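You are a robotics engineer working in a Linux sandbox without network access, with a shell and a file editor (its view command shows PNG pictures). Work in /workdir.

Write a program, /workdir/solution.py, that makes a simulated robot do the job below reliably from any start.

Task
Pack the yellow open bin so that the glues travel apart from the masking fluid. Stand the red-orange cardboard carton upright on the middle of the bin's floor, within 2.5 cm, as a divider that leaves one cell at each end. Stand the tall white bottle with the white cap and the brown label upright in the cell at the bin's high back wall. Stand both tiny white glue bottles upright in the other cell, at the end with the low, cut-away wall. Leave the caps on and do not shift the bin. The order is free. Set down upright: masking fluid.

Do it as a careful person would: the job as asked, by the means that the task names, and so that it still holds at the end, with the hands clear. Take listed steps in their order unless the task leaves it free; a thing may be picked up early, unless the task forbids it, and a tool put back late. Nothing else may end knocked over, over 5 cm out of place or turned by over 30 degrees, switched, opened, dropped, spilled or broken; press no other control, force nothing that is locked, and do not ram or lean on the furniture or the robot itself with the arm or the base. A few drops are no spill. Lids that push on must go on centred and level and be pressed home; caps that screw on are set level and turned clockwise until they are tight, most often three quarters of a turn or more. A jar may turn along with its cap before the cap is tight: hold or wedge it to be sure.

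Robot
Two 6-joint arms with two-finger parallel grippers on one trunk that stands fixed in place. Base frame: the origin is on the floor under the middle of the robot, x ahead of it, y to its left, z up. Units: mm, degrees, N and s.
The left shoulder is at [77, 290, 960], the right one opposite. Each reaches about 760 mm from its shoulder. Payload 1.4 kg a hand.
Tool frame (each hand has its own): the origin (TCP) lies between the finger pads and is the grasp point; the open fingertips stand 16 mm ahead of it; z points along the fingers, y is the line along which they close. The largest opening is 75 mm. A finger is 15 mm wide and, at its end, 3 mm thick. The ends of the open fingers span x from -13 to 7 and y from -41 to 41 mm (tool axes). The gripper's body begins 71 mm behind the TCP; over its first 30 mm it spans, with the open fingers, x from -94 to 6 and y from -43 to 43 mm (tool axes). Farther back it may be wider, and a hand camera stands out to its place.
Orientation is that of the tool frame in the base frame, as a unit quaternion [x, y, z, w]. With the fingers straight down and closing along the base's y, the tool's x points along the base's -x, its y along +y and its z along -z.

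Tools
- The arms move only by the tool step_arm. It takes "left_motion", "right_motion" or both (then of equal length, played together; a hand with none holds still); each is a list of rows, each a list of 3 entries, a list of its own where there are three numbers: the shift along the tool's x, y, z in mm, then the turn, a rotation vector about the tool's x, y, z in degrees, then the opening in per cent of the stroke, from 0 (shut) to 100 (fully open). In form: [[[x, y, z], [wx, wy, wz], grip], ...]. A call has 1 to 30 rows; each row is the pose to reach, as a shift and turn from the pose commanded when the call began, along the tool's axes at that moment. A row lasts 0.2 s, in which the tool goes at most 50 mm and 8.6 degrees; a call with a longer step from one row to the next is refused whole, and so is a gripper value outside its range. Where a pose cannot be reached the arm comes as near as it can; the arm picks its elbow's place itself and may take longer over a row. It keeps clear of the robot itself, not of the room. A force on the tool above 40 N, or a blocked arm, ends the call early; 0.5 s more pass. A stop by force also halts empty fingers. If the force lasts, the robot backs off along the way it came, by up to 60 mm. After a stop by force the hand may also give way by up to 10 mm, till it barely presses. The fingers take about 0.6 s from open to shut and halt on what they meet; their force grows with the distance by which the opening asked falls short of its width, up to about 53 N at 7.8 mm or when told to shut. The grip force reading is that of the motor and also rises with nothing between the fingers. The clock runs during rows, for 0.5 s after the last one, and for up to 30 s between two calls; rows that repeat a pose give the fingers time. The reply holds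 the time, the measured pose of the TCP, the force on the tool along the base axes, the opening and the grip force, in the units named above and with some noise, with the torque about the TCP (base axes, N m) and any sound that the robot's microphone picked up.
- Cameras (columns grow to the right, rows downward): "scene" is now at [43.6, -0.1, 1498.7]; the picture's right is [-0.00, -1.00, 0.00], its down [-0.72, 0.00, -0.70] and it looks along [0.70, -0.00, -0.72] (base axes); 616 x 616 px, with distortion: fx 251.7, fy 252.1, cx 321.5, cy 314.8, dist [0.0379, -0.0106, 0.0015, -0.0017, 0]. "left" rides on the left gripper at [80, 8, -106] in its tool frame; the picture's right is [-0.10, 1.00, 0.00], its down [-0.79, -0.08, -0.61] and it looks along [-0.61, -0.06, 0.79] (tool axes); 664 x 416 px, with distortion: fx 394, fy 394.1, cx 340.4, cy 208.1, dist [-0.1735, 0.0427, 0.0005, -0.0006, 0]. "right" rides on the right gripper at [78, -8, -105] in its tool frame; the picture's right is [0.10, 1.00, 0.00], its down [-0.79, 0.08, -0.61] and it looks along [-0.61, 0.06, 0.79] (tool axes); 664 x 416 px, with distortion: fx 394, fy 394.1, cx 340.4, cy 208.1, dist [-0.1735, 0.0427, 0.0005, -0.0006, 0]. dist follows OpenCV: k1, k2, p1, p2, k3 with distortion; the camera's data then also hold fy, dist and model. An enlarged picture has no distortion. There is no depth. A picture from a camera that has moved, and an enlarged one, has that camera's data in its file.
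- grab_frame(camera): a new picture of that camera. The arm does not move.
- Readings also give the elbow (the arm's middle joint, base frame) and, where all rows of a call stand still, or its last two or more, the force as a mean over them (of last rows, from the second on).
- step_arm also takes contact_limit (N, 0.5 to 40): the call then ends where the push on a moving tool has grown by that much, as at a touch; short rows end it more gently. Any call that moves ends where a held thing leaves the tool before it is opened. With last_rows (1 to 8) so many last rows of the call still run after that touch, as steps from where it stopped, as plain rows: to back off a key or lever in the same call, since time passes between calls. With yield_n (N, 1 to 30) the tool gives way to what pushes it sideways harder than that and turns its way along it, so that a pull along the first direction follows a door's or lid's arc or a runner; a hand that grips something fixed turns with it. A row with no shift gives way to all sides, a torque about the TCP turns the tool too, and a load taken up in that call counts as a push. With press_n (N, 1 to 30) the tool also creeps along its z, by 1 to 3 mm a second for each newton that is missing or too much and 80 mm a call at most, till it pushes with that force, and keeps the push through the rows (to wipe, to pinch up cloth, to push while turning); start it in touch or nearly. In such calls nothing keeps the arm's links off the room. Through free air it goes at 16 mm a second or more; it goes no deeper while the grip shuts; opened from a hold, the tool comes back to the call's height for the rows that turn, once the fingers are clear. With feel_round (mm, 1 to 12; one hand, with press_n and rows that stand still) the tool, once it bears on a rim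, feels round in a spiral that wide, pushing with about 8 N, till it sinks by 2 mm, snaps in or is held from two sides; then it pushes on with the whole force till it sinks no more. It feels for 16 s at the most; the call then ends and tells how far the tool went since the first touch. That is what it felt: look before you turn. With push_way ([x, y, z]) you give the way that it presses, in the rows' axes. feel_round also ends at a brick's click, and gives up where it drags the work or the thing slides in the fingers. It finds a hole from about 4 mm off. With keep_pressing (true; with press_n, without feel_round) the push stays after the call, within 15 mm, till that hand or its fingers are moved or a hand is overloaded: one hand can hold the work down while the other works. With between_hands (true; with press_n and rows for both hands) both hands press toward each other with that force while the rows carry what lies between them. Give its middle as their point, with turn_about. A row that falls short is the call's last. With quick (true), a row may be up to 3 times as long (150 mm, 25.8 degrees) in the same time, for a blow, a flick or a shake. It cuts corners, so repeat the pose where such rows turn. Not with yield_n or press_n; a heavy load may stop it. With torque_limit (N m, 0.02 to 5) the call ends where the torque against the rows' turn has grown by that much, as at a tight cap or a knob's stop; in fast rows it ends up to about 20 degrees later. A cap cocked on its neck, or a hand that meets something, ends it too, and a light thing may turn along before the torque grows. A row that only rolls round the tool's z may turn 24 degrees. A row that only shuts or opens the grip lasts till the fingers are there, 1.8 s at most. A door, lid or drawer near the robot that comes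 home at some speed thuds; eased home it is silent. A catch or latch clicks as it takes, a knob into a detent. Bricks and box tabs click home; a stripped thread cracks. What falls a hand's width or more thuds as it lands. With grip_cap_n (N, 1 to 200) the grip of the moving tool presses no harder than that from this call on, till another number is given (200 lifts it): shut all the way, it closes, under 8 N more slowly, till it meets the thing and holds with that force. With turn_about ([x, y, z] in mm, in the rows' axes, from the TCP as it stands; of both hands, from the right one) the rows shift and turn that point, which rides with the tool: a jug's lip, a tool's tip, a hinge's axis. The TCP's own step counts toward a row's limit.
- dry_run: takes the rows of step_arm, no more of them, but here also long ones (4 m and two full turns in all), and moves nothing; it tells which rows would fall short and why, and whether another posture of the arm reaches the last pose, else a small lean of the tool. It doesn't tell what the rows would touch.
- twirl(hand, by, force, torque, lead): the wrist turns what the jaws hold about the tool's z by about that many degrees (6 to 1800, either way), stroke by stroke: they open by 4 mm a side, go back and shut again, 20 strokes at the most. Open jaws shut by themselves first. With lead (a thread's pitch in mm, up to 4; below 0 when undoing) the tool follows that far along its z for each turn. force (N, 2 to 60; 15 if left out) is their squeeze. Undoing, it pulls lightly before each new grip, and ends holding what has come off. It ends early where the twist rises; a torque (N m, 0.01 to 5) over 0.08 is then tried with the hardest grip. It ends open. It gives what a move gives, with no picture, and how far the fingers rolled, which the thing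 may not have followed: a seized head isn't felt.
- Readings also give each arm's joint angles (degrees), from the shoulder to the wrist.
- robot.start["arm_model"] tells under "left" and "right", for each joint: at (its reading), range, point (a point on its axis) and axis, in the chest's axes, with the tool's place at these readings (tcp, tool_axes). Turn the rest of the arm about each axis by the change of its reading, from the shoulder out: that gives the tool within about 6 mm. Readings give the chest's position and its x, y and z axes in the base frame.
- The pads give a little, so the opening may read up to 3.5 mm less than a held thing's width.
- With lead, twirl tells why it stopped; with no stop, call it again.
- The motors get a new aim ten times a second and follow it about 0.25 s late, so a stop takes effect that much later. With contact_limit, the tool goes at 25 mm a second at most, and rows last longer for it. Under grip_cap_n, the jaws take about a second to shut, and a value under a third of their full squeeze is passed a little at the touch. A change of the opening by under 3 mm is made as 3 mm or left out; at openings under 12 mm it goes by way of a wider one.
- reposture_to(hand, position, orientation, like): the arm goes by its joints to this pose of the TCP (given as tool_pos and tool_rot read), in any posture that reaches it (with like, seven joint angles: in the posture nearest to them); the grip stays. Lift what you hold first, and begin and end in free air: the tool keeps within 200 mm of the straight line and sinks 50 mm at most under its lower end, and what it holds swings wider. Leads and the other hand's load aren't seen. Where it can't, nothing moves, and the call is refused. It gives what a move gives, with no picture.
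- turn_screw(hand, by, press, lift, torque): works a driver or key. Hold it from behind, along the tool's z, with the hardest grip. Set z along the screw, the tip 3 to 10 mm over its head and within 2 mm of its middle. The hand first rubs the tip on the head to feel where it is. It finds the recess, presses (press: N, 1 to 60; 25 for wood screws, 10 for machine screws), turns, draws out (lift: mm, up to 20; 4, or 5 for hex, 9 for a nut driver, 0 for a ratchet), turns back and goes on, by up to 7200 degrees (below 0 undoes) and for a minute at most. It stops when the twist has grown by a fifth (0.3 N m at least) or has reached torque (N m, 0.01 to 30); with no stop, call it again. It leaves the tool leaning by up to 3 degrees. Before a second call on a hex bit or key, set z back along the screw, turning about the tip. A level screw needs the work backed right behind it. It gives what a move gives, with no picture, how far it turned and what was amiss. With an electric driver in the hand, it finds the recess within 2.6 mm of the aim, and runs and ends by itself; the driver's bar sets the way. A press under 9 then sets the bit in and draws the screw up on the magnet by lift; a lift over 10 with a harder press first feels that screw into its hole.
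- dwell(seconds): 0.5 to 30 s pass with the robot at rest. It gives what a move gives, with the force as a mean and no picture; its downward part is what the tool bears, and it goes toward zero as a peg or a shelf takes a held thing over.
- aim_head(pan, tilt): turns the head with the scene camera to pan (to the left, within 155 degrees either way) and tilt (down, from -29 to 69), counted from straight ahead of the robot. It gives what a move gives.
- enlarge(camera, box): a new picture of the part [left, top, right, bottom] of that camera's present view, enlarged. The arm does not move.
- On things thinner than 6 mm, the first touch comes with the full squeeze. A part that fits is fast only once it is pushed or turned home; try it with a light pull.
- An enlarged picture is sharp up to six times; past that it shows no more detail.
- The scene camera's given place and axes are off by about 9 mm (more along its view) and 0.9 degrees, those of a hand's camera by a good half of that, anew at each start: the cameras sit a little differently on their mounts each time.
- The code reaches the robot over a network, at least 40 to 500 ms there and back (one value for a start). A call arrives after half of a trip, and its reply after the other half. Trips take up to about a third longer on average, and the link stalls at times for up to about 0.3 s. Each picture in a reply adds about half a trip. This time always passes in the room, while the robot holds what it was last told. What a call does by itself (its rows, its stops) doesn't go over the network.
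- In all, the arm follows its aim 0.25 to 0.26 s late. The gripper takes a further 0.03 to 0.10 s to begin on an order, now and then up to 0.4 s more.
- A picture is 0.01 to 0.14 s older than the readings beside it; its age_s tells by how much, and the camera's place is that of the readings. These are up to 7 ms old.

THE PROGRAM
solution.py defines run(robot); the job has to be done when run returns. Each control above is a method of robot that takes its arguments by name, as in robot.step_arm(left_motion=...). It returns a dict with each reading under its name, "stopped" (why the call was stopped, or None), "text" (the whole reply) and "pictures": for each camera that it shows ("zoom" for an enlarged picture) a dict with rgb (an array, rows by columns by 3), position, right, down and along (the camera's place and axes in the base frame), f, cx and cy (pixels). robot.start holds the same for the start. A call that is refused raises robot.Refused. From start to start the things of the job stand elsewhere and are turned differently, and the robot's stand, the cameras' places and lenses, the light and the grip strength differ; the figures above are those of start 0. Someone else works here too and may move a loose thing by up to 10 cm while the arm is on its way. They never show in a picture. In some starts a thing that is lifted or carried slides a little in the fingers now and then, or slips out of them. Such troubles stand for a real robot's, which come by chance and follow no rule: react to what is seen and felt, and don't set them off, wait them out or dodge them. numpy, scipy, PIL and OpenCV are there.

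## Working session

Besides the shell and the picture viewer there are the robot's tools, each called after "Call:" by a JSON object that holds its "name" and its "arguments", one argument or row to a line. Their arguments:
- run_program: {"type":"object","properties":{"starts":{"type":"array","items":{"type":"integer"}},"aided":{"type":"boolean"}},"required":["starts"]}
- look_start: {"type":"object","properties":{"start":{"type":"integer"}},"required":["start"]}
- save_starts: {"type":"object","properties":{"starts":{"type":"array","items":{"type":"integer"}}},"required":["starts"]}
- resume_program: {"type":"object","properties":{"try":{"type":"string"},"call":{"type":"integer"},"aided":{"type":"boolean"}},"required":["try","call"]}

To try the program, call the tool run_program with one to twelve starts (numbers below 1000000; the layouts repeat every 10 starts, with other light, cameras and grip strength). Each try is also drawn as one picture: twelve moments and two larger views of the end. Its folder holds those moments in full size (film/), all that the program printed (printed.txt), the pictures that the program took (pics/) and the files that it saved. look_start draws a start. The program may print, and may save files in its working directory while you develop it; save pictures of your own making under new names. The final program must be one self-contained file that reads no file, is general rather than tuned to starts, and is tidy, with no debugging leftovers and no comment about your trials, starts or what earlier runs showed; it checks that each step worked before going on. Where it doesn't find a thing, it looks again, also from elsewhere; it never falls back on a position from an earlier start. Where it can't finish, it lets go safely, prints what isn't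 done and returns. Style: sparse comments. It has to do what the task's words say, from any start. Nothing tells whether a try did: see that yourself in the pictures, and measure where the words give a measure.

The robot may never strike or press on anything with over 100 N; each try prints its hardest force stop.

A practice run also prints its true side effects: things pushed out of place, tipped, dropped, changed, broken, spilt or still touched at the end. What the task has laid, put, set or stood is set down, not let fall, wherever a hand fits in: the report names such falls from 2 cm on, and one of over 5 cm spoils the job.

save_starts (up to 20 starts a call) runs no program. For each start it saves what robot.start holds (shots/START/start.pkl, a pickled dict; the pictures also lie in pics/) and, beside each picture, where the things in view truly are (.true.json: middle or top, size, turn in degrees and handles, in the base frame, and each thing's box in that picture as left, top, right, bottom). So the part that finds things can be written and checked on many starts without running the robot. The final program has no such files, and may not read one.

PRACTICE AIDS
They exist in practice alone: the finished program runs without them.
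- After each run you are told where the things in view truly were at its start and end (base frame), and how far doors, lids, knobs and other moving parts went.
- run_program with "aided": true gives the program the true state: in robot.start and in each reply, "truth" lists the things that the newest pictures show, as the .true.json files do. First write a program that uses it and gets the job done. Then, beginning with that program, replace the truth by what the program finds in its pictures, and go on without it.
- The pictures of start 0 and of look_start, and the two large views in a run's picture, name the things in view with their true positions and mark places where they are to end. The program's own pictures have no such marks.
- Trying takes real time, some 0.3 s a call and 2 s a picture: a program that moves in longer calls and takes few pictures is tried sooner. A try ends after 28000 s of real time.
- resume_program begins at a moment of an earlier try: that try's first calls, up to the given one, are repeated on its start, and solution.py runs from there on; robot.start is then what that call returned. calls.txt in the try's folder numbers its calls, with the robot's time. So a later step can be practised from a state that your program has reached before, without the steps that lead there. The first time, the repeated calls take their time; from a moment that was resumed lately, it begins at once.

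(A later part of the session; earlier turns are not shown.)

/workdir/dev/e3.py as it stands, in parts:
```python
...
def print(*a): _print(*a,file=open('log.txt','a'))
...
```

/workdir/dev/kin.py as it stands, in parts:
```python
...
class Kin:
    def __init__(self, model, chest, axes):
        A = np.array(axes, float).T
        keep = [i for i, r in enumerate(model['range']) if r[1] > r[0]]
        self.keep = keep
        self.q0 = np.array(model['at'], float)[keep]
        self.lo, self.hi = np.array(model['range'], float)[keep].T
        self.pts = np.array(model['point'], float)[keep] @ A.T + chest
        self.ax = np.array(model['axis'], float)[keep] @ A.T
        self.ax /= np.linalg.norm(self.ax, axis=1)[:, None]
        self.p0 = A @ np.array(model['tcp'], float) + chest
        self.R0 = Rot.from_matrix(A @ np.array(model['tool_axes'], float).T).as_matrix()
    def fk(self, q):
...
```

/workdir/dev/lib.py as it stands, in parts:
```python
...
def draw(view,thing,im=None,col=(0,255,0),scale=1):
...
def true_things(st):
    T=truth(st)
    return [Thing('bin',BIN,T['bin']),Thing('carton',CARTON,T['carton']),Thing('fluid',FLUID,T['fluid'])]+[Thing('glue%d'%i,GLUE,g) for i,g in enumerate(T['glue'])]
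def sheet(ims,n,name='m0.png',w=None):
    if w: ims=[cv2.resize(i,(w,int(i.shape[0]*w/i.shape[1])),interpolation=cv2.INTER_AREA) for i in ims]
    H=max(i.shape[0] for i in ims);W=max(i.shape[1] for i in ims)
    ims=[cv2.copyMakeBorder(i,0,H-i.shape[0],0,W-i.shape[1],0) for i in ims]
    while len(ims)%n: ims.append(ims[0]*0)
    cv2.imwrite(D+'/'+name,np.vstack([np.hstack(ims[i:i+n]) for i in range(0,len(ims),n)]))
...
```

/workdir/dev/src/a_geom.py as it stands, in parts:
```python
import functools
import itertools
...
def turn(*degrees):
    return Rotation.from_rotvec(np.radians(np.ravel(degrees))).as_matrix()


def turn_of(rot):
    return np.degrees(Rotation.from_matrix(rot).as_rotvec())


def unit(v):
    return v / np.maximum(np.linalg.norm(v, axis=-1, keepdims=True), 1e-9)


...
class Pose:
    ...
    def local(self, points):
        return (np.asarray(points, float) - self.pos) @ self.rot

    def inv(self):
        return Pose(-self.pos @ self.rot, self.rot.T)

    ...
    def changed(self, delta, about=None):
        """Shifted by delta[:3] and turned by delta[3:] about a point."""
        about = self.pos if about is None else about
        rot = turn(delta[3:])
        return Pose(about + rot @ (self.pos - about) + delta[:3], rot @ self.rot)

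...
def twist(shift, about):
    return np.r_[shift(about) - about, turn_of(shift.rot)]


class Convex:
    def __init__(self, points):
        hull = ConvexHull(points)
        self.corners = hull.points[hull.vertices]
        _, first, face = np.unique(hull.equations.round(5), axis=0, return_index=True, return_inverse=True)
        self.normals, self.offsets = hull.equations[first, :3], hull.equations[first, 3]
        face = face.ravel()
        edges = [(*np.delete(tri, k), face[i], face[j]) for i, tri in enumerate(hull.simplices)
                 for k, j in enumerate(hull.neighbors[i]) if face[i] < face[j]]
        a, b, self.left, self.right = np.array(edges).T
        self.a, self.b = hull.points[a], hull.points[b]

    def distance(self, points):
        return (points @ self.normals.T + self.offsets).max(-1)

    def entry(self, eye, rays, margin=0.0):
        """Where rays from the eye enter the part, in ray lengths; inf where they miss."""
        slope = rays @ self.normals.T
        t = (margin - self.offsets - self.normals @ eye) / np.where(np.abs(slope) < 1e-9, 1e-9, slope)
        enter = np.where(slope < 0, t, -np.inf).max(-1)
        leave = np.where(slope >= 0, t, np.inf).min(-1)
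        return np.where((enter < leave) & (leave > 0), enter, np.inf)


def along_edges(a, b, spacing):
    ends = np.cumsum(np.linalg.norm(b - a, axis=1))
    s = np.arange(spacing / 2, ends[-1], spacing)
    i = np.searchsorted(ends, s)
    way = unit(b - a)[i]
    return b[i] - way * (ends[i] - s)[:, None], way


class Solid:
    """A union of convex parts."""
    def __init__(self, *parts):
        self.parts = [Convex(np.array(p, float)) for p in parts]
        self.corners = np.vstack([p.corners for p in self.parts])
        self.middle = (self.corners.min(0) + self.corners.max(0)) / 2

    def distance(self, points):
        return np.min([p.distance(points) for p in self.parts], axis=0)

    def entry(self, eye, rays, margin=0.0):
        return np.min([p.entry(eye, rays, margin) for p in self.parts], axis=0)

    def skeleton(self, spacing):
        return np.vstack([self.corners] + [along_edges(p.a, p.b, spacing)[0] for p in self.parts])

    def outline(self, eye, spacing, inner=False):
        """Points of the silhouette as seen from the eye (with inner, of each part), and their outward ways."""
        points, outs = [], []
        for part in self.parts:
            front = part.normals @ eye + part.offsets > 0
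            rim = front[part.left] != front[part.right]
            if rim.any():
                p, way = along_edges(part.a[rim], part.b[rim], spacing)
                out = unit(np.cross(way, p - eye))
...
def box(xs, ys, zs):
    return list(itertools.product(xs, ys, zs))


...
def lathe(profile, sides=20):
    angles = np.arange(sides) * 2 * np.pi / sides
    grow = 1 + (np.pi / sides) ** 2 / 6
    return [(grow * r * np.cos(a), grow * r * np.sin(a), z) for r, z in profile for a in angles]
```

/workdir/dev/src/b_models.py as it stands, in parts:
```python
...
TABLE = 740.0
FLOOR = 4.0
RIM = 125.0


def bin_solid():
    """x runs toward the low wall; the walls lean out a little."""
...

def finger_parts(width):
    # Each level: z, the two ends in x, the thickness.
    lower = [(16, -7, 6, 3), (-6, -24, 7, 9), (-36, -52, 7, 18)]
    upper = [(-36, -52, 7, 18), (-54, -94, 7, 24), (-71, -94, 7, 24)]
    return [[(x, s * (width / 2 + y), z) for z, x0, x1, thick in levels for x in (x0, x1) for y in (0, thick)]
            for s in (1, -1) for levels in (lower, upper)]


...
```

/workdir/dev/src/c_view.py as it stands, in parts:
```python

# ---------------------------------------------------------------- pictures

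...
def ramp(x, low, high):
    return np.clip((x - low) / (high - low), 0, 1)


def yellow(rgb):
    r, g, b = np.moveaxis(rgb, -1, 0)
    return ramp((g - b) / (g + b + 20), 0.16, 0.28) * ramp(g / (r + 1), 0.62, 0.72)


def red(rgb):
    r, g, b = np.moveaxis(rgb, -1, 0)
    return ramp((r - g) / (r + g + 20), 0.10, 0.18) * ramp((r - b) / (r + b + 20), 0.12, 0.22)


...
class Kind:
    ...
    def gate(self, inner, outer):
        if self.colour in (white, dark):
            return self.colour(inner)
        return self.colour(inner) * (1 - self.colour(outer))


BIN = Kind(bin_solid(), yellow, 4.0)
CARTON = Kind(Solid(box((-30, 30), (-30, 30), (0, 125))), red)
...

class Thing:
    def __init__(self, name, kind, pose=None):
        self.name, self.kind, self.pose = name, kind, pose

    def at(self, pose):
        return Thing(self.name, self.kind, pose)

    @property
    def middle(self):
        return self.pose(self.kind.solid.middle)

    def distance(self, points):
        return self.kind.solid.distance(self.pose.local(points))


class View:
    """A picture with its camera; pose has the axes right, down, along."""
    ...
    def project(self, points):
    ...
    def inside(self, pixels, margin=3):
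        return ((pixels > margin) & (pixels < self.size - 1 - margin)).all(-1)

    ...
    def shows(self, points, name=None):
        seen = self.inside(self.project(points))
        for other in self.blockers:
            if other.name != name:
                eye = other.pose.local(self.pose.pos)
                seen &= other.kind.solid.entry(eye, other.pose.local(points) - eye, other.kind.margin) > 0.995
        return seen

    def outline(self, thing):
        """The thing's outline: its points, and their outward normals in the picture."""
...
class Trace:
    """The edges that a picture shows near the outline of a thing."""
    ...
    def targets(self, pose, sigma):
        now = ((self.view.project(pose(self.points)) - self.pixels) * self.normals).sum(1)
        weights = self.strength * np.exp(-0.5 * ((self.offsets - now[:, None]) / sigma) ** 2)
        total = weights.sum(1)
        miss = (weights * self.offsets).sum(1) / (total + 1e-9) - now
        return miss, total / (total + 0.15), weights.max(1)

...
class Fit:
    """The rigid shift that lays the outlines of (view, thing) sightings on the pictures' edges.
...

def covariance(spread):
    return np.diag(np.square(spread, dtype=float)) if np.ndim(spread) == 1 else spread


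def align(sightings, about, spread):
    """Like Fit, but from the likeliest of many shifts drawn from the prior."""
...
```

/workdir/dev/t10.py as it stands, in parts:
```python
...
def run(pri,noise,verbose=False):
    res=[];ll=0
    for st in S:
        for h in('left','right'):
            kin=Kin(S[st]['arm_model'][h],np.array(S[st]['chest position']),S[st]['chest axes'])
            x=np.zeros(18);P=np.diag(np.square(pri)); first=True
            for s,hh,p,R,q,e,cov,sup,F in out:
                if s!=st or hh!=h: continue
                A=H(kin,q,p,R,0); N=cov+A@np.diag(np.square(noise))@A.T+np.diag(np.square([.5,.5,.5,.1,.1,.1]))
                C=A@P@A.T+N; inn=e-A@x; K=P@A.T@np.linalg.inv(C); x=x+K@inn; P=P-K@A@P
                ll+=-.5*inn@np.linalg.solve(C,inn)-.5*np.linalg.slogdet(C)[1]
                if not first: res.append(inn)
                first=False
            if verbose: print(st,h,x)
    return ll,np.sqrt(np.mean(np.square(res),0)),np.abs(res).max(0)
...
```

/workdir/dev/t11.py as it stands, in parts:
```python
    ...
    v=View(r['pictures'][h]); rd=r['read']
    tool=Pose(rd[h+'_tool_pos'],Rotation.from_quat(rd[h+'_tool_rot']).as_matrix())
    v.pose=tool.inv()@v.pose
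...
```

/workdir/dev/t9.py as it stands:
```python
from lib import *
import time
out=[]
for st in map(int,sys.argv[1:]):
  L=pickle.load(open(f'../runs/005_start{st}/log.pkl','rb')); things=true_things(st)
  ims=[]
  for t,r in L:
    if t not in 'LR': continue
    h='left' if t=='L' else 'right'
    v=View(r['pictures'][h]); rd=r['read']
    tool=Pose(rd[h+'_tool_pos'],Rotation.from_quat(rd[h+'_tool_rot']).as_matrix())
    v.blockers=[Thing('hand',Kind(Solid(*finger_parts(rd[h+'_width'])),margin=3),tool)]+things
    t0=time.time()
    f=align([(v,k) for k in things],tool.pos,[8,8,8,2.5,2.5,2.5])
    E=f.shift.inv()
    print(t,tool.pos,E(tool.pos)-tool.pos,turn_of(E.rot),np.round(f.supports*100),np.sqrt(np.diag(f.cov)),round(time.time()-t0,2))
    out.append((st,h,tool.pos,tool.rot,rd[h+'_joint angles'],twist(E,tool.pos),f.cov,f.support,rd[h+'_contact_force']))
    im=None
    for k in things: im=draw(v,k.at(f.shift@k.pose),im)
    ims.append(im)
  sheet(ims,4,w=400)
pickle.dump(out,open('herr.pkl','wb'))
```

View /workdir/dev/m0.png

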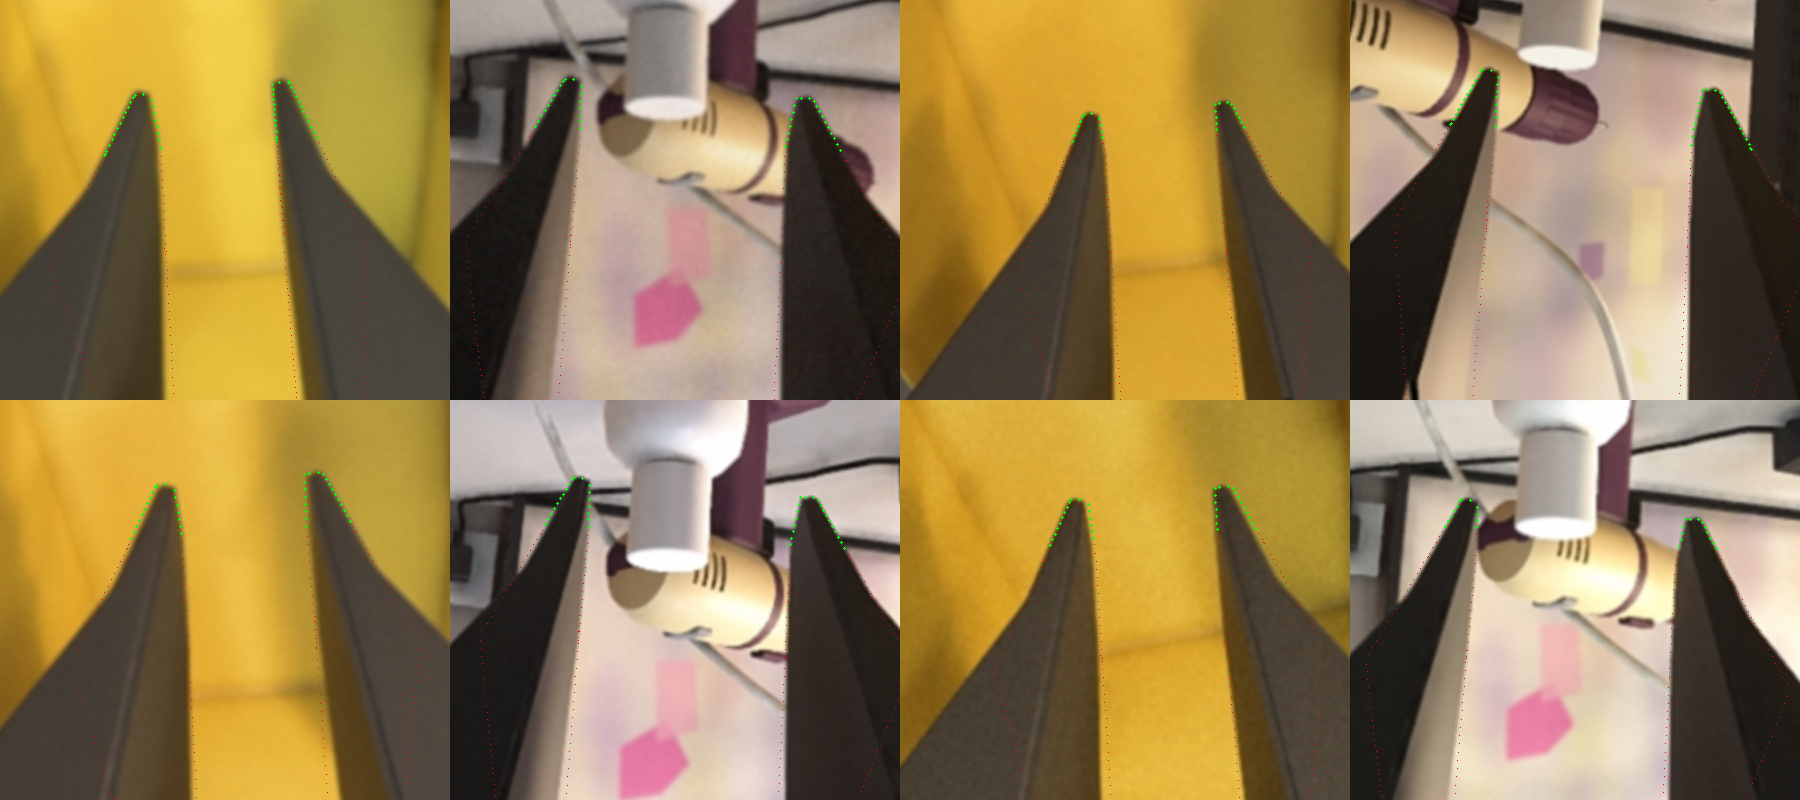

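```bash
cd /workdir/dev; df -h /workdir | tail -1
python - <<'E'
s=open('src/a_geom.py').read()
s=s.replace('''        self.middle = (self.corners.min(0) + self.corners.max(0)) / 2

    def distance(self, points):
        return np.min([p.distance(points) for p in self.parts], axis=0)

    def entry(self, eye, rays, margin=0.0):
        return np.min([p.entry(eye, rays, margin) for p in self.parts], axis=0)

    def skeleton(self, spacing):
        return np.vstack([self.corners] + [along_edges(p.a, p.b, spacing)[0] for p in self.parts])
''','''        self.middle = (self.corners.min(0) + self.corners.max(0)) / 2
        self.bounds = Convex(np.array(box(*zip(self.corners.min(0), self.corners.max(0)))))

    def distance(self, points):
        gaps = self.bounds.distance(points)
        near = gaps < 50
        gaps[near] = np.min([p.distance(points[near]) for p in self.parts], axis=0)
        return gaps

    def entry(self, eye, rays, margin=0.0):
        depths = self.bounds.entry(eye, rays, margin)
        near = depths < np.inf
        depths[near] = np.min([p.entry(eye, rays[near], margin) for p in self.parts], axis=0)
        return depths

    @functools.cached_property
    def skeleton(self):
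        return np.vstack([self.corners] + [along_edges(p.a, p.b, 12)[0] for p in self.parts])
''')
s=s.replace('''    @property
    def yaw(self):''','''    def toward(self, other, share):
        return self.changed(share * self.delta(other))

    def delta(self, other):
        return np.r_[other.pos - self.pos, turn_of(other.rot @ self.rot.T)]

    @property
    def yaw(self):''')
s=s.replace('''class Convex:''','''def between(a, b, mm, degrees):
    """Poses from a (left out) to b in steps of at most that size."""
    delta = a.delta(b)
    count = int(max(np.linalg.norm(delta[:3]) / mm, np.linalg.norm(delta[3:]) / degrees)) + 1
    return [a.changed(delta * (i + 1) / count) for i in range(count)]


def axes6(rot):
    return np.kron(np.eye(2), rot)


def covariance(spread):
    return np.diag(np.square(spread, dtype=float)) if np.ndim(spread) == 1 else spread


class Convex:''')
s=s.replace('''    def toward(self, other, share):
        return self.changed(share * self.delta(other))

''','')
open('src/a_geom.py','w').write(s)
s=open('src/b_models.py').read()
s=s[:s.index('def finger_parts')]+'''def finger_parts(width, levels):
    return [[(x, s * (width / 2 + y), z) for z, x0, x1, thick in pair for x in (x0, x1) for y in (0, thick)]
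            for s in (1, -1) for pair in zip(levels, levels[1:])]


@functools.lru_cache(None)
def hand_solid(width):
    def drum(radius, z0, z1):
        return np.array(lathe([(radius, z0), (radius, z1)], 10)) - [44, 0, 0]

    return Solid(*finger_parts(width, FINGER), box((-94, 7), (-43, 43), (-88, -62)),
                 box((-92, -70), (-18, 18), (-106, -86)), drum(29, -145, -86), drum(75, -260, -140),
                 box((-16, 68), (-13, 13), (-122, -111)))


CAMERA_BOX = Solid(box((68, 100), (-23, 23), (-129, -99)))
'''
s=s.replace('''RIM = 125.0
''','''RIM = 125.0
# Sections of a finger: z, the two ends in x, the thickness.
FINGER = [(15, -4.5, 7, 3), (-1, -19, 6, 6.5), (-26, -41, 6, 11.5), (-54, -94, 7, 25), (-71, -94, 7, 25)]
''')
open('src/b_models.py','w').write(s)
s=open('src/c_view.py').read()
s=s.replace('''def covariance(spread):
    return np.diag(np.square(spread, dtype=float)) if np.ndim(spread) == 1 else spread


''','')
s+='''

def rest(kind, rot, spots):
    """Where the origin lies when the thing, so turned, rests with its middle over the spots."""
    offset = -rot @ kind.solid.middle
    offset[2] = -(kind.solid.corners @ rot[2]).min()
    return spots + offset


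def scan(view, thing, rots, spots, radius, count=4):
    """The likeliest poses of a thing that rests on one of the spots."""
    kind = thing.kind
    pixels = view.project(spots + [0, 0, kind.solid.middle[2] * rots[0][2, 2]])
    spots, pixels = spots[view.inside(pixels)], pixels[view.inside(pixels)].astype(int)
    if kind.colour is not white:
        spots = spots[cv2.blur(kind.colour(view.rgb), (3 * radius,) * 2)[pixels[:, 1], pixels[:, 0]] > 0.3]
    cells = np.unique(spots[:, :2] // 100, axis=0, return_inverse=True)[1].ravel()
    found = []
    for rot, cell in itertools.product(rots, np.unique(cells)):
        places = rest(kind, rot, spots[cells == cell])
        points, normals = view.outline(thing.at(Pose(places.mean(0), rot)))
        pick = np.linspace(0, len(points) - 1, 70).astype(int)
        moved = (points[pick] - places.mean(0)) + places[:, None]
        match = view.match(kind, radius, moved, normals[pick])
        best = np.argsort(-match.mean(1))[:60]
        seen = view.shows(moved[best], thing.name)
        scores = (match[best] * seen).sum(1) / (seen.sum(1) + 15)
        found += [(score, Pose(place, rot)) for score, place in zip(scores, places[best]) if score > 0.25]
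    kept = []
    for _, pose in sorted(found, key=lambda f: -f[0]):
        if len(kept) < count and all(np.linalg.norm(thing.at(pose).middle - k.middle) > 15 for k in kept):
            kept.append(thing.at(pose))
    return kept


def grid(xs, ys, step):
    return np.array(box(np.arange(*xs, step), np.arange(*ys, step), [TABLE]))
'''
open('src/c_view.py','w').write(s)
E
cat > t12.py <<'E'
from lib import *
import time
for run,st in [('005',1),('005',2),('005',5),('005',9),('004',0),('004',3)]:
    L=dict((t,r) for t,r in pickle.load(open(f'../runs/{run}_start{st}/log.pkl','rb'))); TT=true_things(st)
    if 'scene' not in L: print(list(L)); continue
    V={t:View(list(r['pictures'].values())[0]) for t,r in L.items() if t not in('L','R','start')}
    t0=time.time()
    c=scan(V['scene'],Thing('bin',BIN),[turn(0,0,a) for a in range(0,360,8)],grid((250,750),(-450,450),10),2)
    print(st,[(k.pose.pos-TT[0].pose.pos,round(k.pose.yaw-TT[0].pose.yaw)) for k in c],round(time.time()-t0,1))
    b=c[0]
    fs=[(align([(V['bin'],b.at(b.pose.changed([0,0,0,0,0,a])))],b.middle,[10,10,6,.6,.6,4]),a) for a in (0,180)]
    print([ (round(f.support,2),round(f.merit)) for f,a in fs])
    f,a=max(fs,key=lambda x:x[0].merit); P=f.shift@b.pose.changed([0,0,0,0,0,a]); B=Pose([*P.pos[:2],TABLE],turn(0,0,P.yaw)); E=B@P.inv()
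    W=TT[0].pose@B.inv()
    print(' bin',B.pos-TT[0].pose.pos,B.yaw-TT[0].pose.yaw,round(f.support,2))
    for v in V.values(): v.pose=E@v.pose; v.blockers=[b.at(B)]
    for th,rots,vn,step in ((TT[1],[turn(0,0,a) for a in range(0,90,10)],'tileR',6),(TT[2],[np.eye(3)],'tileR',4),(TT[3],[np.eye(3)],'tileL',3),(TT[3],[np.eye(3)],'tileR',3),(TT[2],[np.eye(3)],'tileL',4)):
        t0=time.time(); v=V[vn]
        c=scan(v,th,rots,grid((300,720),(-560,560),step),3)
        o=[]
        for k in c:
            f=Fit([(v,k)],k.middle,[6,6,.5,.2,.2,8],6); p=W(f.shift(k.pose.pos))
            d=min((p-t.pose.pos for t in TT if t.kind is k.kind),key=np.linalg.norm)
            o.append(f"{d[:2]} s{f.support:.2f} v{f.shares[0]:.2f}")
        print('  ',th.name,vn,*o,round(time.time()-t0,1))
        if vn=='tileR' and th.kind is CARTON: v.blockers.append(c[0])
E
python t12.py
```

```text
/dev/vda        252G  1.7G   80G   3% /
1 [(array([-10., -10.,   0.]), -2), (array([ 10., -20.,   0.]), -186), (array([10.,  0.,  0.]), 6), (array([70.,  0.,  0.]), 6)] 2.6
[(np.float64(0.48), 65), (np.float64(0.38), 28)]
 bin [-11.   -5.2   0. ] 0.5300094483137343 0.48
   carton tileR [ 1.  -2.4] s0.78 v0.94 [-4.9  2. ] s0.49 v0.87 [ 22.4 -15.6] s0.36 v1.00 [ 43.9 -28.8] s0.33 v1.00 0.3
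   fluid tileR [ 3.1 -2.8] s0.80 v0.94 [-12.4   4.7] s0.55 v0.91 [-25.2  13.7] s0.44 v0.88 [17.5 -9.7] s0.46 v0.96 0.4
   glue0 tileL [-0.8 -1.6] s0.72 v1.00 [-0.2 -1.1] s0.77 v1.00 [-14.1  -5.5] s0.59 v1.00 [-15.6  -8. ] s0.53 v1.00 0.4
   glue0 tileR [ 310.5 -454.7] s0.45 v1.00 [ 154.1 -363.6] s0.49 v1.00 [ 282.2 -439.2] s0.45 v1.00 [ 110.2 -357.5] s0.43 v1.00 0.5
   fluid tileL [-151.8  466.5] s0.30 v1.00 [-191.5  346.9] s0.25 v0.83 [-168.3  506.8] s0.29 v1.00 [-155.2  527.9] s0.30 v1.00 0.3
2 [(array([10.,  0.,  0.]), -2), (array([ 30., -10.,   0.]), -186), (array([ 50., -30.,   0.]), -258)] 2.3
[(np.float64(0.52), 77), (np.float64(0.39), 28)]
 bin [10.3  1.2  0. ] 0.7021772193835147 0.52
   carton tileR [ 1.2 -4. ] s0.86 v1.00 [ 1.1 -3.9] s0.85 v1.00 [ 276.7 -125.8] s0.36 v1.00 [ 254.3 -108.1] s0.36 v1.00 0.6
   fluid tileR [ 1.4 -1.1] s0.81 v0.76 [-28.2   6.3] s0.42 v0.67 [17.3 -6.2] s0.44 v0.82 [ 84.7 -96.5] s0.30 v1.00 0.7
   glue0 tileL [-0.3 -1.6] s0.72 v1.00 [ 0.1 -1.2] s0.75 v1.00 [-13.6  -6. ] s0.58 v1.00 [-13.8  -7.9] s0.52 v1.00 0.7
   glue0 tileR [ 185.2 -269.8] s0.63 v0.81 [ 204.4 -276. ] s0.58 v1.00 [ 217.3 -280.1] s0.48 v1.00 [ 231.1 -348.9] s0.41 v1.00 1.0
   fluid tileL [ 57.4 148.3] s0.43 v0.30 [ 15.3 151. ] s0.44 v0.36 [ 46.6 149.3] s0.37 v0.31 [ -0. 151.] s0.41 v0.39 0.4
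5 [(array([-6., -6.,  0.]), 4), (array([14., -6.,  0.]), 4), (array([ 24., -26.,   0.]), -196), (array([ 44., -46.,   0.]), -268)] 2.2
[(np.float64(0.66), 122), (np.float64(0.55), 84)]
 bin [ 5.8 -8.7  0. ] -0.07998369295398788 0.66
   carton tileR [-1.6 -1.6] s0.79 v1.00 [ 14.9 -12. ] s0.32 v1.00 0.3
   fluid tileR [-0.6 -2.6] s0.79 v0.95 [14.6 -7.6] s0.44 v0.97 [-26.5   8. ] s0.52 v0.89 [86.1 11.4] s0.39 v1.00 0.4
   glue0 tileL [1.2 0.3] s0.80 v1.00 [1.3 0. ] s0.76 v1.00 [-14.6  -6.1] s0.52 v1.00 [-11.9  -7.2] s0.53 v1.00 0.4
   glue0 tileR [ 148.9 -372.5] s0.52 v1.00 [ 128.3 -365.6] s0.47 v1.00 [ 189.4 -386.8] s0.41 v1.00 [ 163.4 -377.1] s0.45 v1.00 0.4
   fluid tileL [-190.4  391.1] s0.37 v1.00 [-174.8  396.8] s0.33 v1.00 [-159.6  450.3] s0.31 v1.00 [-167.2  466.4] s0.33 v1.00 0.3
9 [(array([3., 5., 0.]), -182), (array([23.,  5.,  0.]), -182)] 2.5
[(np.float64(0.32), 8), (np.float64(0.45), 49)]
 bin [ 4.6 10.8  0. ] -0.3897264631387998 0.45
   carton tileR [-0.7 -3.2] s0.82 v1.00 [ 254.9 -139.9] s0.35 v1.00 [ 227.1 -123.1] s0.34 v1.00 [ 274.9 -152.1] s0.35 v1.00 0.3
   fluid tileR [ 0.5 -3.1] s0.82 v1.00 [-12.5   1.1] s0.52 v1.00 [ 23.7 -11.9] s0.42 v1.00 [-24.9   7.8] s0.44 v1.00 0.3
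   glue0 tileL [ 0.1 -0.5] s0.74 v1.00 [ 0.5 -0.3] s0.71 v1.00 [-15.3 -12.4] s0.53 v1.00 [-17.9  -9.6] s0.46 v1.00 0.4
   glue0 tileR [ 131.7 -365.7] s0.58 v1.00 [ 152.2 -371.9] s0.65 v1.00 [ 124.1 -380.7] s0.49 v1.00 [ 118.  -359.1] s0.47 v1.00 0.4
   fluid tileL [-74.9 477.2] s0.28 v1.00 [-125.1  469.3] s0.28 v1.00 [-114.1  479.6] s0.27 v1.00 [-119.2  452.4] s0.31 v1.00 0.3
0 [(array([-10.,  10.,   0.]), -2), (array([10., 10.,  0.]), -2), (array([80., 10.,  0.]), -2), (array([ 30., -20.,   0.]), -202)] 2.0
[(np.float64(0.51), 71), (np.float64(0.36), 18)]
 bin [-4.7 11.4  0. ] 0.28163917172913955 0.51Traceback (most recent call last):
  File "/workdir/dev/t12.py", line 18, in <module>
    t0=time.time(); v=V[vn]
                      ~^^^^
KeyError: 'tileR'
```

```bash
cd /workdir/dev; cat > t13.py <<'E'
from lib import *
ims=[]
def hits(v,t,im):
    tr=Trace(v,t,4); w=tr.targets(t.pose,1.5)[2]
    for u,s in zip(tr.pixels,w): cv2.circle(im,(int(round(u[0])),int(round(u[1]))),1,(0,int(255*s),int(255*(1-s))),-1)
    return im
for run,st in [('005',2),('005',9)]:
    L=dict((t,r) for t,r in pickle.load(open(f'../runs/{run}_start{st}/log.pkl','rb'))); TT=true_things(st)
    V={t:View(list(r['pictures'].values())[0]) for t,r in L.items() if t not in('L','R','start')}
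    b=TT[0]; f=align([(V['bin'],b)],b.middle,[10,10,6,.6,.6,4]); E=f.shift.inv()
    for v in V.values(): v.pose=E@v.pose; v.blockers=[b]
    ims.append(hits(V['bin'],b,draw(V['bin'],None)))
    for vn in('tileL','tileR'):
        v=V[vn]; im=draw(v,None)
        for k in scan(v,TT[3],[np.eye(3)],grid((300,720),(-560,560),3),3): im=hits(v,k.at(Fit([(v,k)],k.middle,[6,6,.5,.2,.2,8],6).shift@k.pose),im)
        ims.append(im)
sheet(ims,3)
E
python t13.py
```

```text
(no output)
```

View /workdir/dev/m0.png

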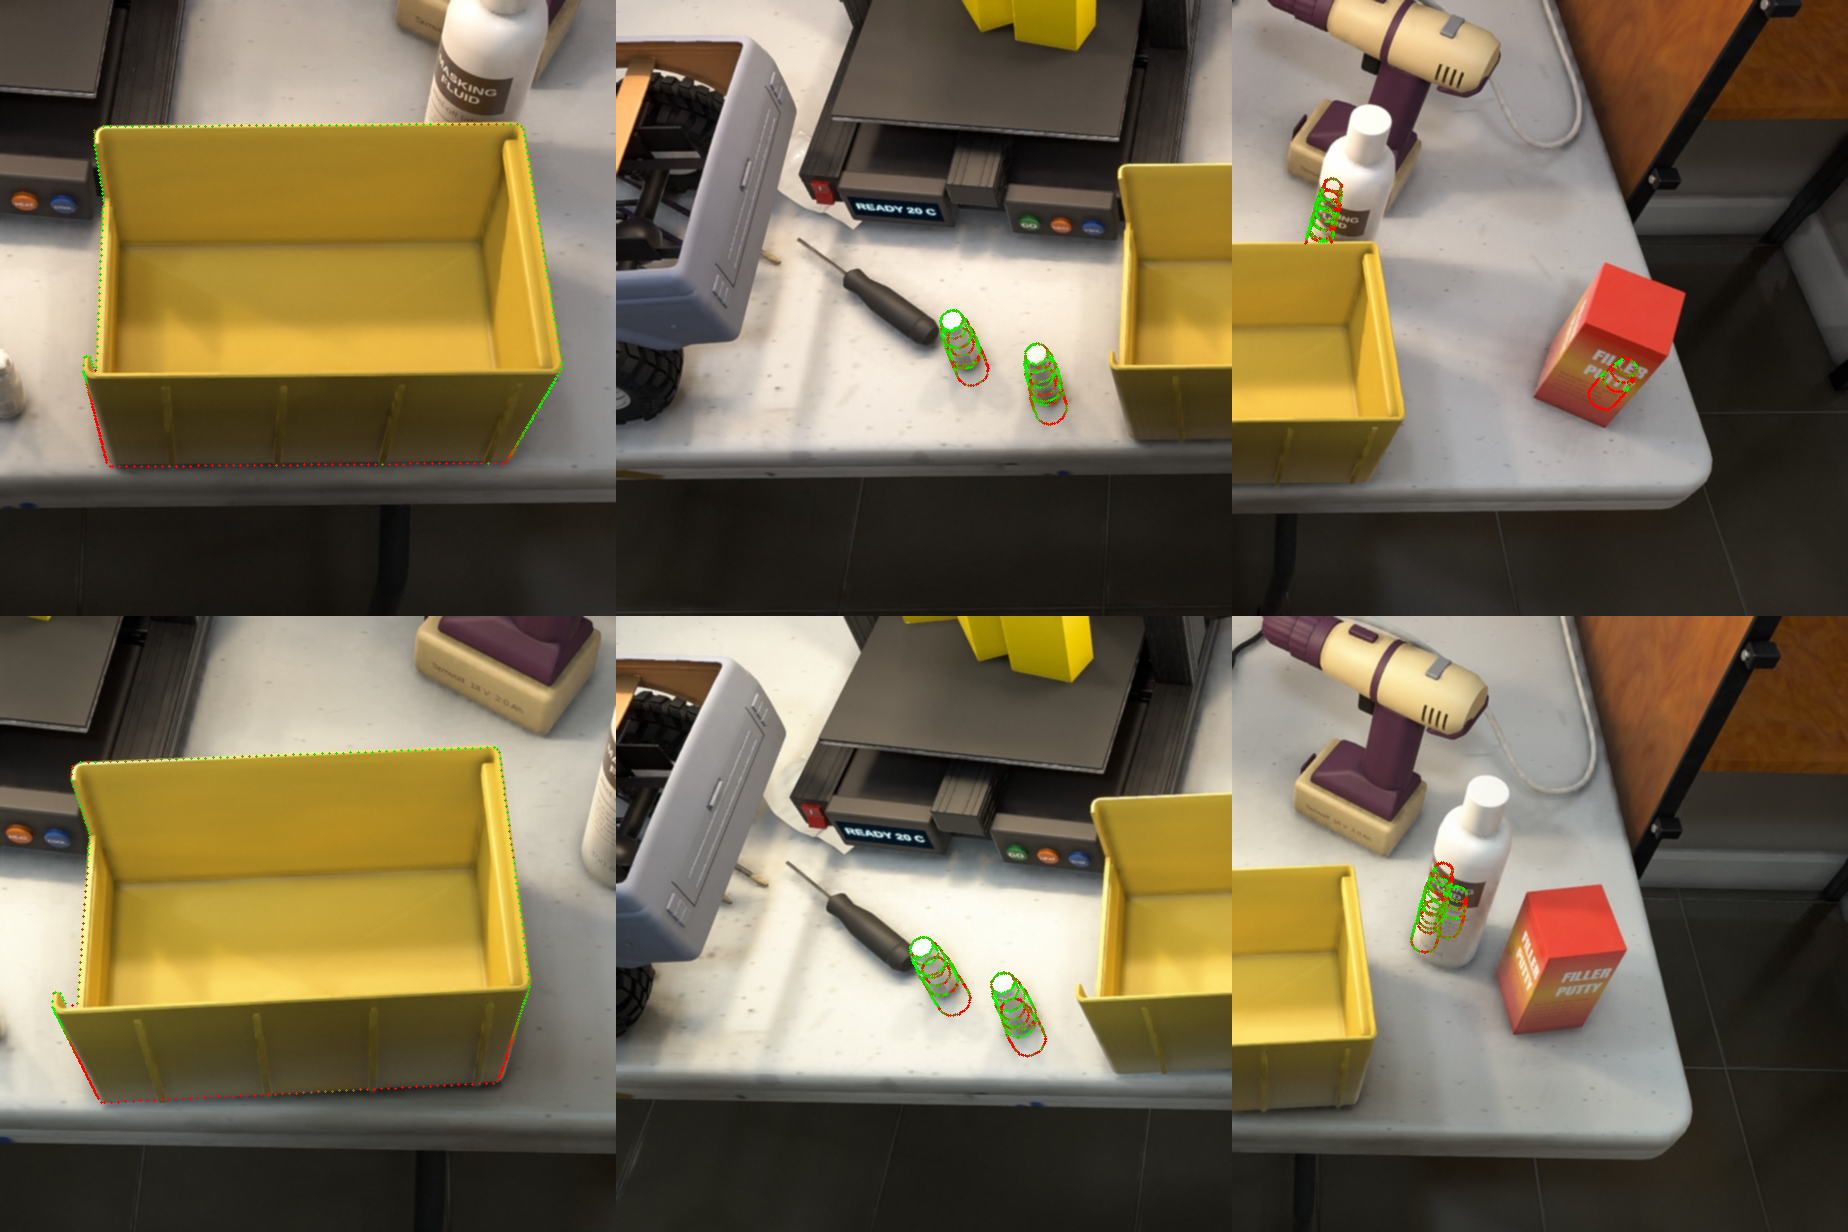

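```bash
cd /workdir/dev; python - <<'E'
s=open('src/c_view.py').read()
s=s.replace('''    return ramp((g - b) / (g + b + 20), 0.16, 0.28) * ramp(g / (r + 1), 0.62, 0.72)''','''    return (g - b) / (g + b + 20) * ramp(g / (r + 1), 0.62, 0.72)''')
s=s.replace('''    return ramp((r - g) / (r + g + 20), 0.10, 0.18) * ramp((r - b) / (r + b + 20), 0.12, 0.22)''','''    return (r - g) / (r + g + 20) * ramp((r - b) / (r + b + 20), 0.10, 0.18)''')
s=s.replace('''        return self.colour(inner) * (1 - self.colour(outer))''','''        amount = np.maximum(self.colour(inner), 0.01)
        return ramp(amount, 0.07, 0.13) * ramp(self.colour(outer) / amount, 0.75, 0.55)''')
s=s.replace("[pixels[:, 1], pixels[:, 0]] > 0.3]","[pixels[:, 1], pixels[:, 0]] > 0.1]")
open('src/c_view.py','w').write(s)
E
sed -i "s/,('004',0),('004',3)\]/]/" t12.py; python t12.py | grep -v "tileR.*glue\|fluid tileL\|glue0 tileR"; python t9.py 1 9 | cut -c1-110 | grep '^R'
```

```text
1 [(array([-10., -10.,   0.]), -2), (array([ 10., -20.,   0.]), -186), (array([10.,  0.,  0.]), 6), (array([60.,  0.,  0.]), 6)] 4.8
[(np.float64(0.72), 151), (np.float64(0.62), 115)]
 bin [-9.1 -6.2  0. ] 0.7110226552724725 0.72
   carton tileR [-0.6 -1.9] s0.82 v0.94 [ 6.3 -6.1] s0.53 v0.98 [ 41.3 -27.8] s0.33 v1.00 [-35.4  20. ] s0.30 v0.75 0.3
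   fluid tileR [ 0.6 -2.1] s0.81 v0.95 [-16.    6.1] s0.55 v0.92 [79.4  8.4] s0.42 v1.00 [15.5 -9.4] s0.46 v0.97 0.4
   glue0 tileL [0.6 0.3] s0.78 v1.00 [0.6 0.3] s0.73 v1.00 [-14.4  -6.4] s0.55 v1.00 [-13.6  -4.1] s0.58 v1.00 0.5
2 [(array([10.,  0.,  0.]), -2), (array([ 30., -10.,   0.]), -186), (array([ 50., -40.,   0.]), -266), (array([-10., -10.,   0.]), -186)] 4.2
[(np.float64(0.78), 168), (np.float64(0.62), 112)]
 bin [12.1  0.5  0. ] 0.6928511278613314 0.78
   carton tileR [-0.3 -3.1] s0.89 v1.00 [-0.2 -3.2] s0.89 v1.00 [ 294.  -124.5] s0.35 v1.00 [ 277.7 -126.5] s0.36 v1.00 0.5
   fluid tileR [ 0.9 -0.9] s0.82 v0.76 [-13.4   4.5] s0.43 v0.69 [15.3 -5.5] s0.47 v0.82 [ 80.9 -94.9] s0.33 v1.00 0.3
   glue0 tileL [-0.4 -0.3] s0.72 v1.00 [-0.3 -0.2] s0.76 v1.00 [-17.6  -4.6] s0.52 v1.00 [-13.2  -7.2] s0.54 v1.00 0.4
5 [(array([-6., -6.,  0.]), 4), (array([14., -6.,  0.]), 4), (array([ 24., -26.,   0.]), -196), (array([ 44., -46.,   0.]), -268)] 2.6
[(np.float64(0.79), 169), (np.float64(0.65), 120)]
 bin [ 5.4 -8.5  0. ] -0.031094188659238853 0.79
   carton tileR [-1.6 -1.7] s0.90 v1.00 [ 14.3 -11.8] s0.38 v1.00 [ 33.1 148.8] s0.30 v0.55 [-22.2   9.4] s0.35 v1.00 0.4
   fluid tileR [-0.2 -3. ] s0.79 v0.94 [15.1 -8.1] s0.47 v0.97 [-26.6   7.9] s0.52 v0.89 [84.4 11. ] s0.39 v1.00 0.3
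   glue0 tileL [ 1.2 -0. ] s0.80 v1.00 [ 1.3 -0.3] s0.76 v1.00 [-14.5  -6.2] s0.53 v1.00 [-11.9  -7.6] s0.52 v1.00 0.4
9 [(array([3., 5., 0.]), -182), (array([23.,  5.,  0.]), -182), (array([-17.,   5.,   0.]), -14), (array([23., 25.,  0.]), 10)] 3.8
[(np.float64(0.61), 108), (np.float64(0.76), 159)]
 bin [ 4.8 10.7  0. ] -0.3452465111953842 0.76
   carton tileR [-1.2 -3.1] s0.87 v1.00 [ 255.7 -140.8] s0.34 v1.00 [ 271.7 -150.6] s0.35 v1.00 [ 224.7 -122. ] s0.33 v1.00 0.4
   fluid tileR [ 0.2 -3. ] s0.82 v1.00 [-14.8   1.9] s0.53 v1.00 [ 23.2 -11.6] s0.41 v1.00 [-34.4  53.5] s0.37 v0.83 0.3
   glue0 tileL [ 0.4 -0.2] s0.74 v1.00 [ 0.7 -0. ] s0.71 v1.00 [-15. -12.] s0.52 v1.00 [-12.8  -7.2] s0.50 v1.00 0.3Traceback (most recent call last):
  File "/workdir/dev/t9.py", line 12, in <module>
    v.blockers=[Thing('hand',Kind(Solid(*finger_parts(rd[h+'_width'])),margin=3),tool)]+things
                                         ~~~~~~~~~~~~^^^^^^^^^^^^^^^^
TypeError: finger_parts() missing 1 required positional argument: 'levels'
```

```bash
cd /workdir/dev; python - <<'E'
s=open('src/b_models.py').read()
s=s[:s.index('@functools.lru_cache(None)\ndef hand_solid')]+'''def jaw_parts(width):
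    return finger_parts(width, FINGER) + [box((-94, 7), (-43, 43), (-88, -62))]


def hand_parts(width):
    def drum(radius, z0, z1):
        return np.array(lathe([(radius, z0), (radius, z1)], 10)) - [44, 0, 0]

    return jaw_parts(width) + [box((-92, -70), (-18, 18), (-106, -86)), drum(29, -145, -86), drum(75, -260, -140),
                               box((-16, 80), (-13, 13), (-122, -111)), box((68, 102), (-23, 23), (-129, -97))]
'''
open('src/b_models.py','w').write(s)
s=open('src/c_view.py').read()
s=s.replace('''class Thing:
''','''@functools.lru_cache(None)
def hand_kind(parts, width):
    return Kind(Solid(*parts(width)), margin=2.0)


class Thing:
''')
s=s.replace('''    def distance(self, points):
        return self.kind.solid.distance(self.pose.local(points))
''','''    @property
    def upright(self):
        return self.pose.tilt < 15

    def gap(self, other):
        """About how far two things are apart, leaving out what lies at the table's level."""
        gaps = []
        for a, b in ((self, other), (other, self)):
            points = a.pose(a.kind.solid.skeleton)
            points[:, 2] = np.maximum(points[:, 2], TABLE + FLOOR + 14)
            gaps.append(b.kind.solid.distance(b.pose.local(points)).min())
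        return min(gaps)

    @property
    def height(self):
        """Of the lowest point, over the table."""
        return self.pose(self.kind.solid.corners)[:, 2].min() - TABLE
''')
open('src/c_view.py','w').write(s)
E
cat > src/d_arm.py <<'E'


# ---------------------------------------------------------------- robot

STROKE = 75.0


class Trouble(Exception):
    pass


class Chain:
    """The kinematics of one arm."""

    def __init__(self, start, side):
        model = start["arm_model"][side]
        chest = Pose(start["chest position"], np.array(start["chest axes"], float).T)
        low, high = np.array(model["range"], float).T
        self.used = high > low
        self.low, self.high, self.zero = low[self.used], high[self.used], np.array(model["at"], float)[self.used]
        self.points = chest(model["point"])[self.used]
        self.axes = unit(np.array(model["axis"], float)[self.used] @ chest.rot.T)
        self.tool = chest @ Pose(model["tcp"], Rotation.from_matrix(np.array(model["tool_axes"], float).T).as_matrix())

    def forward(self, joints):
        """The tool's pose, its shift and turn for a degree of each joint, and the joints' places."""
        rots = Rotation.from_rotvec(self.axes * np.radians(joints - self.zero)[:, None]).as_matrix()
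        link, points, axes = Pose(), [], []
        for point, axis, rot in zip(self.points, self.axes, rots):
            points.append(link(point))
            axes.append(link.rot @ axis)
            link = link @ Pose(point - rot @ point, rot)
        tool, points, axes = link @ self.tool, np.array(points), np.array(axes)
        return tool, np.c_[np.radians(np.cross(axes, tool.pos - points)), axes].T, points

    def solve(self, pose, joints):
        """The joints that come nearest to the pose, and how many degrees they have to spare (below 0: out of reach)."""
        weights = np.array([1, 1, 1, 3.5, 3.5, 3.5])
        for _ in range(30):
            tool, slopes, _ = self.forward(joints)
            miss, slopes = weights * tool.delta(pose), weights[:, None] * slopes
            if np.linalg.norm(miss) < 0.3:
                return joints, min((joints - self.low).min(), (self.high - joints).min())
            step = np.linalg.solve(slopes.T @ slopes + 0.02 * np.eye(6), slopes.T @ miss)
            joints = np.clip(joints + step * min(1, 25 / np.abs(step).max()), self.low, self.high)
        return joints, -np.linalg.norm(miss)


class Hand:
    """An arm that learns from its camera how far its readings are off.

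    errors holds an offset for each joint, then a shift and turn of the whole arm.
    """

    DOUBT = [0.5, 0.6, 0.4, 2.3, 1.7, 2.3, 8, 8, 5, 0.5, 0.5, 0.7]
    DRIFT = [0.05, 0.08, 0.08, 0.25, 0.2, 0.35, 0.9, 0.9, 0.9, 0.1, 0.1, 0.1]

    def __init__(self, robot, side):
        self.robot, self.side = robot, side
        self.chain = Chain(robot.start, side)
        self.errors, self.cov = np.zeros(12), covariance(self.DOUBT)
        self.opening = STROKE
        self.held = self.hold = None
        self.read(robot.start)
        self.camera = self.reading.inv() @ View(robot.start["pictures"][side]).pose
        self.mount, self.tips = Pose(), []
        self.trail = []

    def read(self, reply):
        self.reading = Pose(reply[self.side + "_tool_pos"], Rotation.from_quat(reply[self.side + "_tool_rot"]).as_matrix())
        self.joints = np.array(reply[self.side + "_joint angles"], float)[self.chain.used]
        self.width = reply[self.side + "_width"]
        self.force = np.array(reply[self.side + "_contact_force"], float)
        self.refresh()

    def refresh(self):
        self.pose = self.reading.changed(self.slopes(self.joints) @ self.errors)
        if self.held:
            self.held.pose = self.pose @ self.hold

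    def slopes(self, joints):
        return np.c_[self.chain.forward(joints)[1], np.eye(6)]

    def as_read(self, pose, joints):
        """What the arm reads when the tool is truly at the pose, its joints, and their degrees to spare."""
        joints, _ = self.chain.solve(pose, joints)
        reading = pose.changed(-self.slopes(joints) @ self.errors)
        return (reading, *self.chain.solve(reading, joints))

    def spare(self, poses):
        joints, least = self.chain.zero, np.inf
        for pose in poses:
            _, joints, spare = self.as_read(pose, joints)
            least = min(least, spare)
            if least < 0:
                break
        return least

    def body(self, pose=None, width=None, parts=hand_parts):
        kind = hand_kind(parts, round(self.width if width is None else width))
        return Thing(self.side, kind, pose or self.pose)

    def send(self, poses, **options):
        start = self.reading
        rows = [[start.local(p.pos).tolist(), turn_of(start.rot.T @ p.rot).tolist(), 100 * self.opening / STROKE]
                for p in poses]
        reply = self.robot.step_arm(**{self.side + "_motion": rows}, **options)
        self.read(reply)
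        delta = start.delta(self.reading)
        self.cov += covariance(self.DRIFT) * min(1.5, 0.1 + np.linalg.norm(delta * [1, 1, 1, 3, 3, 3]) / 100)
        note(self.side, len(rows), "to", self.pose.pos, "miss", poses[-1].delta(self.reading), "F", self.force, "w", self.width, reply["stopped"], reply["clock"])  #dbg
        return reply["stopped"]

    def move(self, *poses, step=30.0, within=None):
        """Go through the poses; with within, correct until the tool is that near the last."""
        for _ in range(4):
            rows, joints = [self.reading], self.joints
            for pose in poses:
                reading, joints, _ = self.as_read(pose, joints)
                rows += between(rows[-1], reading, step, step / 4.5)
            rows[-1:] = between(rows[-2], rows[-1], step / 2, step / 9)
            for first in range(1, len(rows), 30):
                stopped = self.send(rows[first:first + 30])
                if stopped:
                    raise Trouble(f"the {self.side} arm was stopped: {stopped}")
            poses = poses[-1:]
            miss = np.linalg.norm(self.pose.delta(poses[0]) * [1, 1, 1, 1.5, 1.5, 1.5])
            if within is None or miss < within:
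                break
        if miss > 40 or within and miss > within + 6:
            raise Trouble(f"the {self.side} arm fell short of its aim")

    def set_opening(self, opening, **options):
        self.opening = opening
        self.send([self.reading] * 2, **options)

    def snap(self):
        view = View(self.robot.grab_frame(camera=self.side)["pictures"][self.side])
        self.reading = view.pose @ self.camera.inv()
        self.refresh()
        if not self.held and len(self.tips) < 5:
            self.find_mount(view)
        return view

    def find_mount(self, view):
        """Where the camera sits on the hand, from the fingertips in its pictures."""
        view = copy.copy(view)
        view.pose = self.camera
        view.blockers = [Thing("roots", Kind(Solid(*finger_parts(self.width, FINGER[2:]))), Pose())]
        self.tips.append((view, Thing("tips", Kind(Solid(*finger_parts(self.width, FINGER[:3])), dark, 1.5), Pose())))
        fit = align(self.tips, np.zeros(3), [4.5, 4.5, 4.5, 0.3, 0.3, 0.3])
        change = np.linalg.norm(fit.shift.inv().pos - self.mount.pos)
        self.cov[6:9, 6:9] += change ** 2 * np.eye(3)
        self.mount = fit.shift.inv()
        note("mount", self.mount.pos, fit.supports)  #dbg

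    def aim(self, view, things):
        view.pose = self.pose @ self.mount @ self.camera
        view.blockers = [self.body(parts=jaw_parts), *things]

    @property
    def spread(self):
        slopes = self.slopes(self.joints)
        return slopes @ self.cov @ slopes.T

    def learn(self, fit):
        spread = self.spread
        gain = self.cov @ self.slopes(self.joints).T @ np.linalg.inv(spread)
        self.errors += gain @ twist(fit.shift.inv(), self.pose.pos)
        self.cov -= gain @ (spread - fit.cov) @ gain.T
        self.cov += 0.2 * covariance(self.DRIFT)
        self.refresh()


class Head:
    """The scene camera; correction brings what it sees to the table's level."""

    def __init__(self, robot):
        self.robot = robot
        self.correction = Pose()
        robot.aim_head(pan=0, tilt=55)
        self.whole = View(robot.grab_frame(camera="scene")["pictures"]["scene"])

    def zoom(self, point, half=70):
        middle = self.whole.project(self.correction.local(point))
        middle = np.clip(np.rint(middle), half, self.whole.size - 1 - half).astype(int)
        area = [*(middle - half).tolist(), *(middle + half).tolist()]
        view = View(self.robot.enlarge(camera="scene", box=area)["pictures"]["zoom"])
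        view.pose = self.correction @ view.pose
        return view
E
sed -i 's/^import functools/import copy\nimport functools/' src/a_geom.py
python - <<'E'
import pickle
L=pickle.load(open('/workdir/runs/005_start1/log.pkl','rb'))
for t,r in L:
    if t in('L','bin'):
        p=list(r['pictures'].values())[0]; print({k:v for k,v in p.items() if k!='rgb'}); 
        if t=='L': break
print(L[0][1]['pictures']['left']['right'],L[0][1]['pictures']['left']['position'])
E
```

```text
{'position': array([ 3.3400e+01, -1.0000e-01,  1.4851e+03]), 'right': array([-9.e-04, -1.e+00,  0.e+00]), 'down': array([-8.198e-01,  7.000e-04, -5.726e-01]), 'along': array([ 5.726e-01, -5.000e-04, -8.198e-01]), 'f': 1434.2, 'cx': 221.0, 'cy': 207.3, 'age_s': 0.03}
{'position': array([ 310. ,  319.4, 1011.4]), 'right': array([0.7708, 0.6362, 0.0345]), 'down': array([ 0.3647, -0.4851,  0.7948]), 'along': array([ 0.5224, -0.5999, -0.606 ]), 'f': 394.0, 'cx': 340.4, 'cy': 208.1, 'fy': 394.1, 'dist': array([-0.1735,  0.0427,  0.0005, -0.0006,  0.    ]), 'model': 'radial', 'age_s': 0.042}
[ 0.1009  0.9949 -0.0096] [ 241.1   95.6 1063.4]
```

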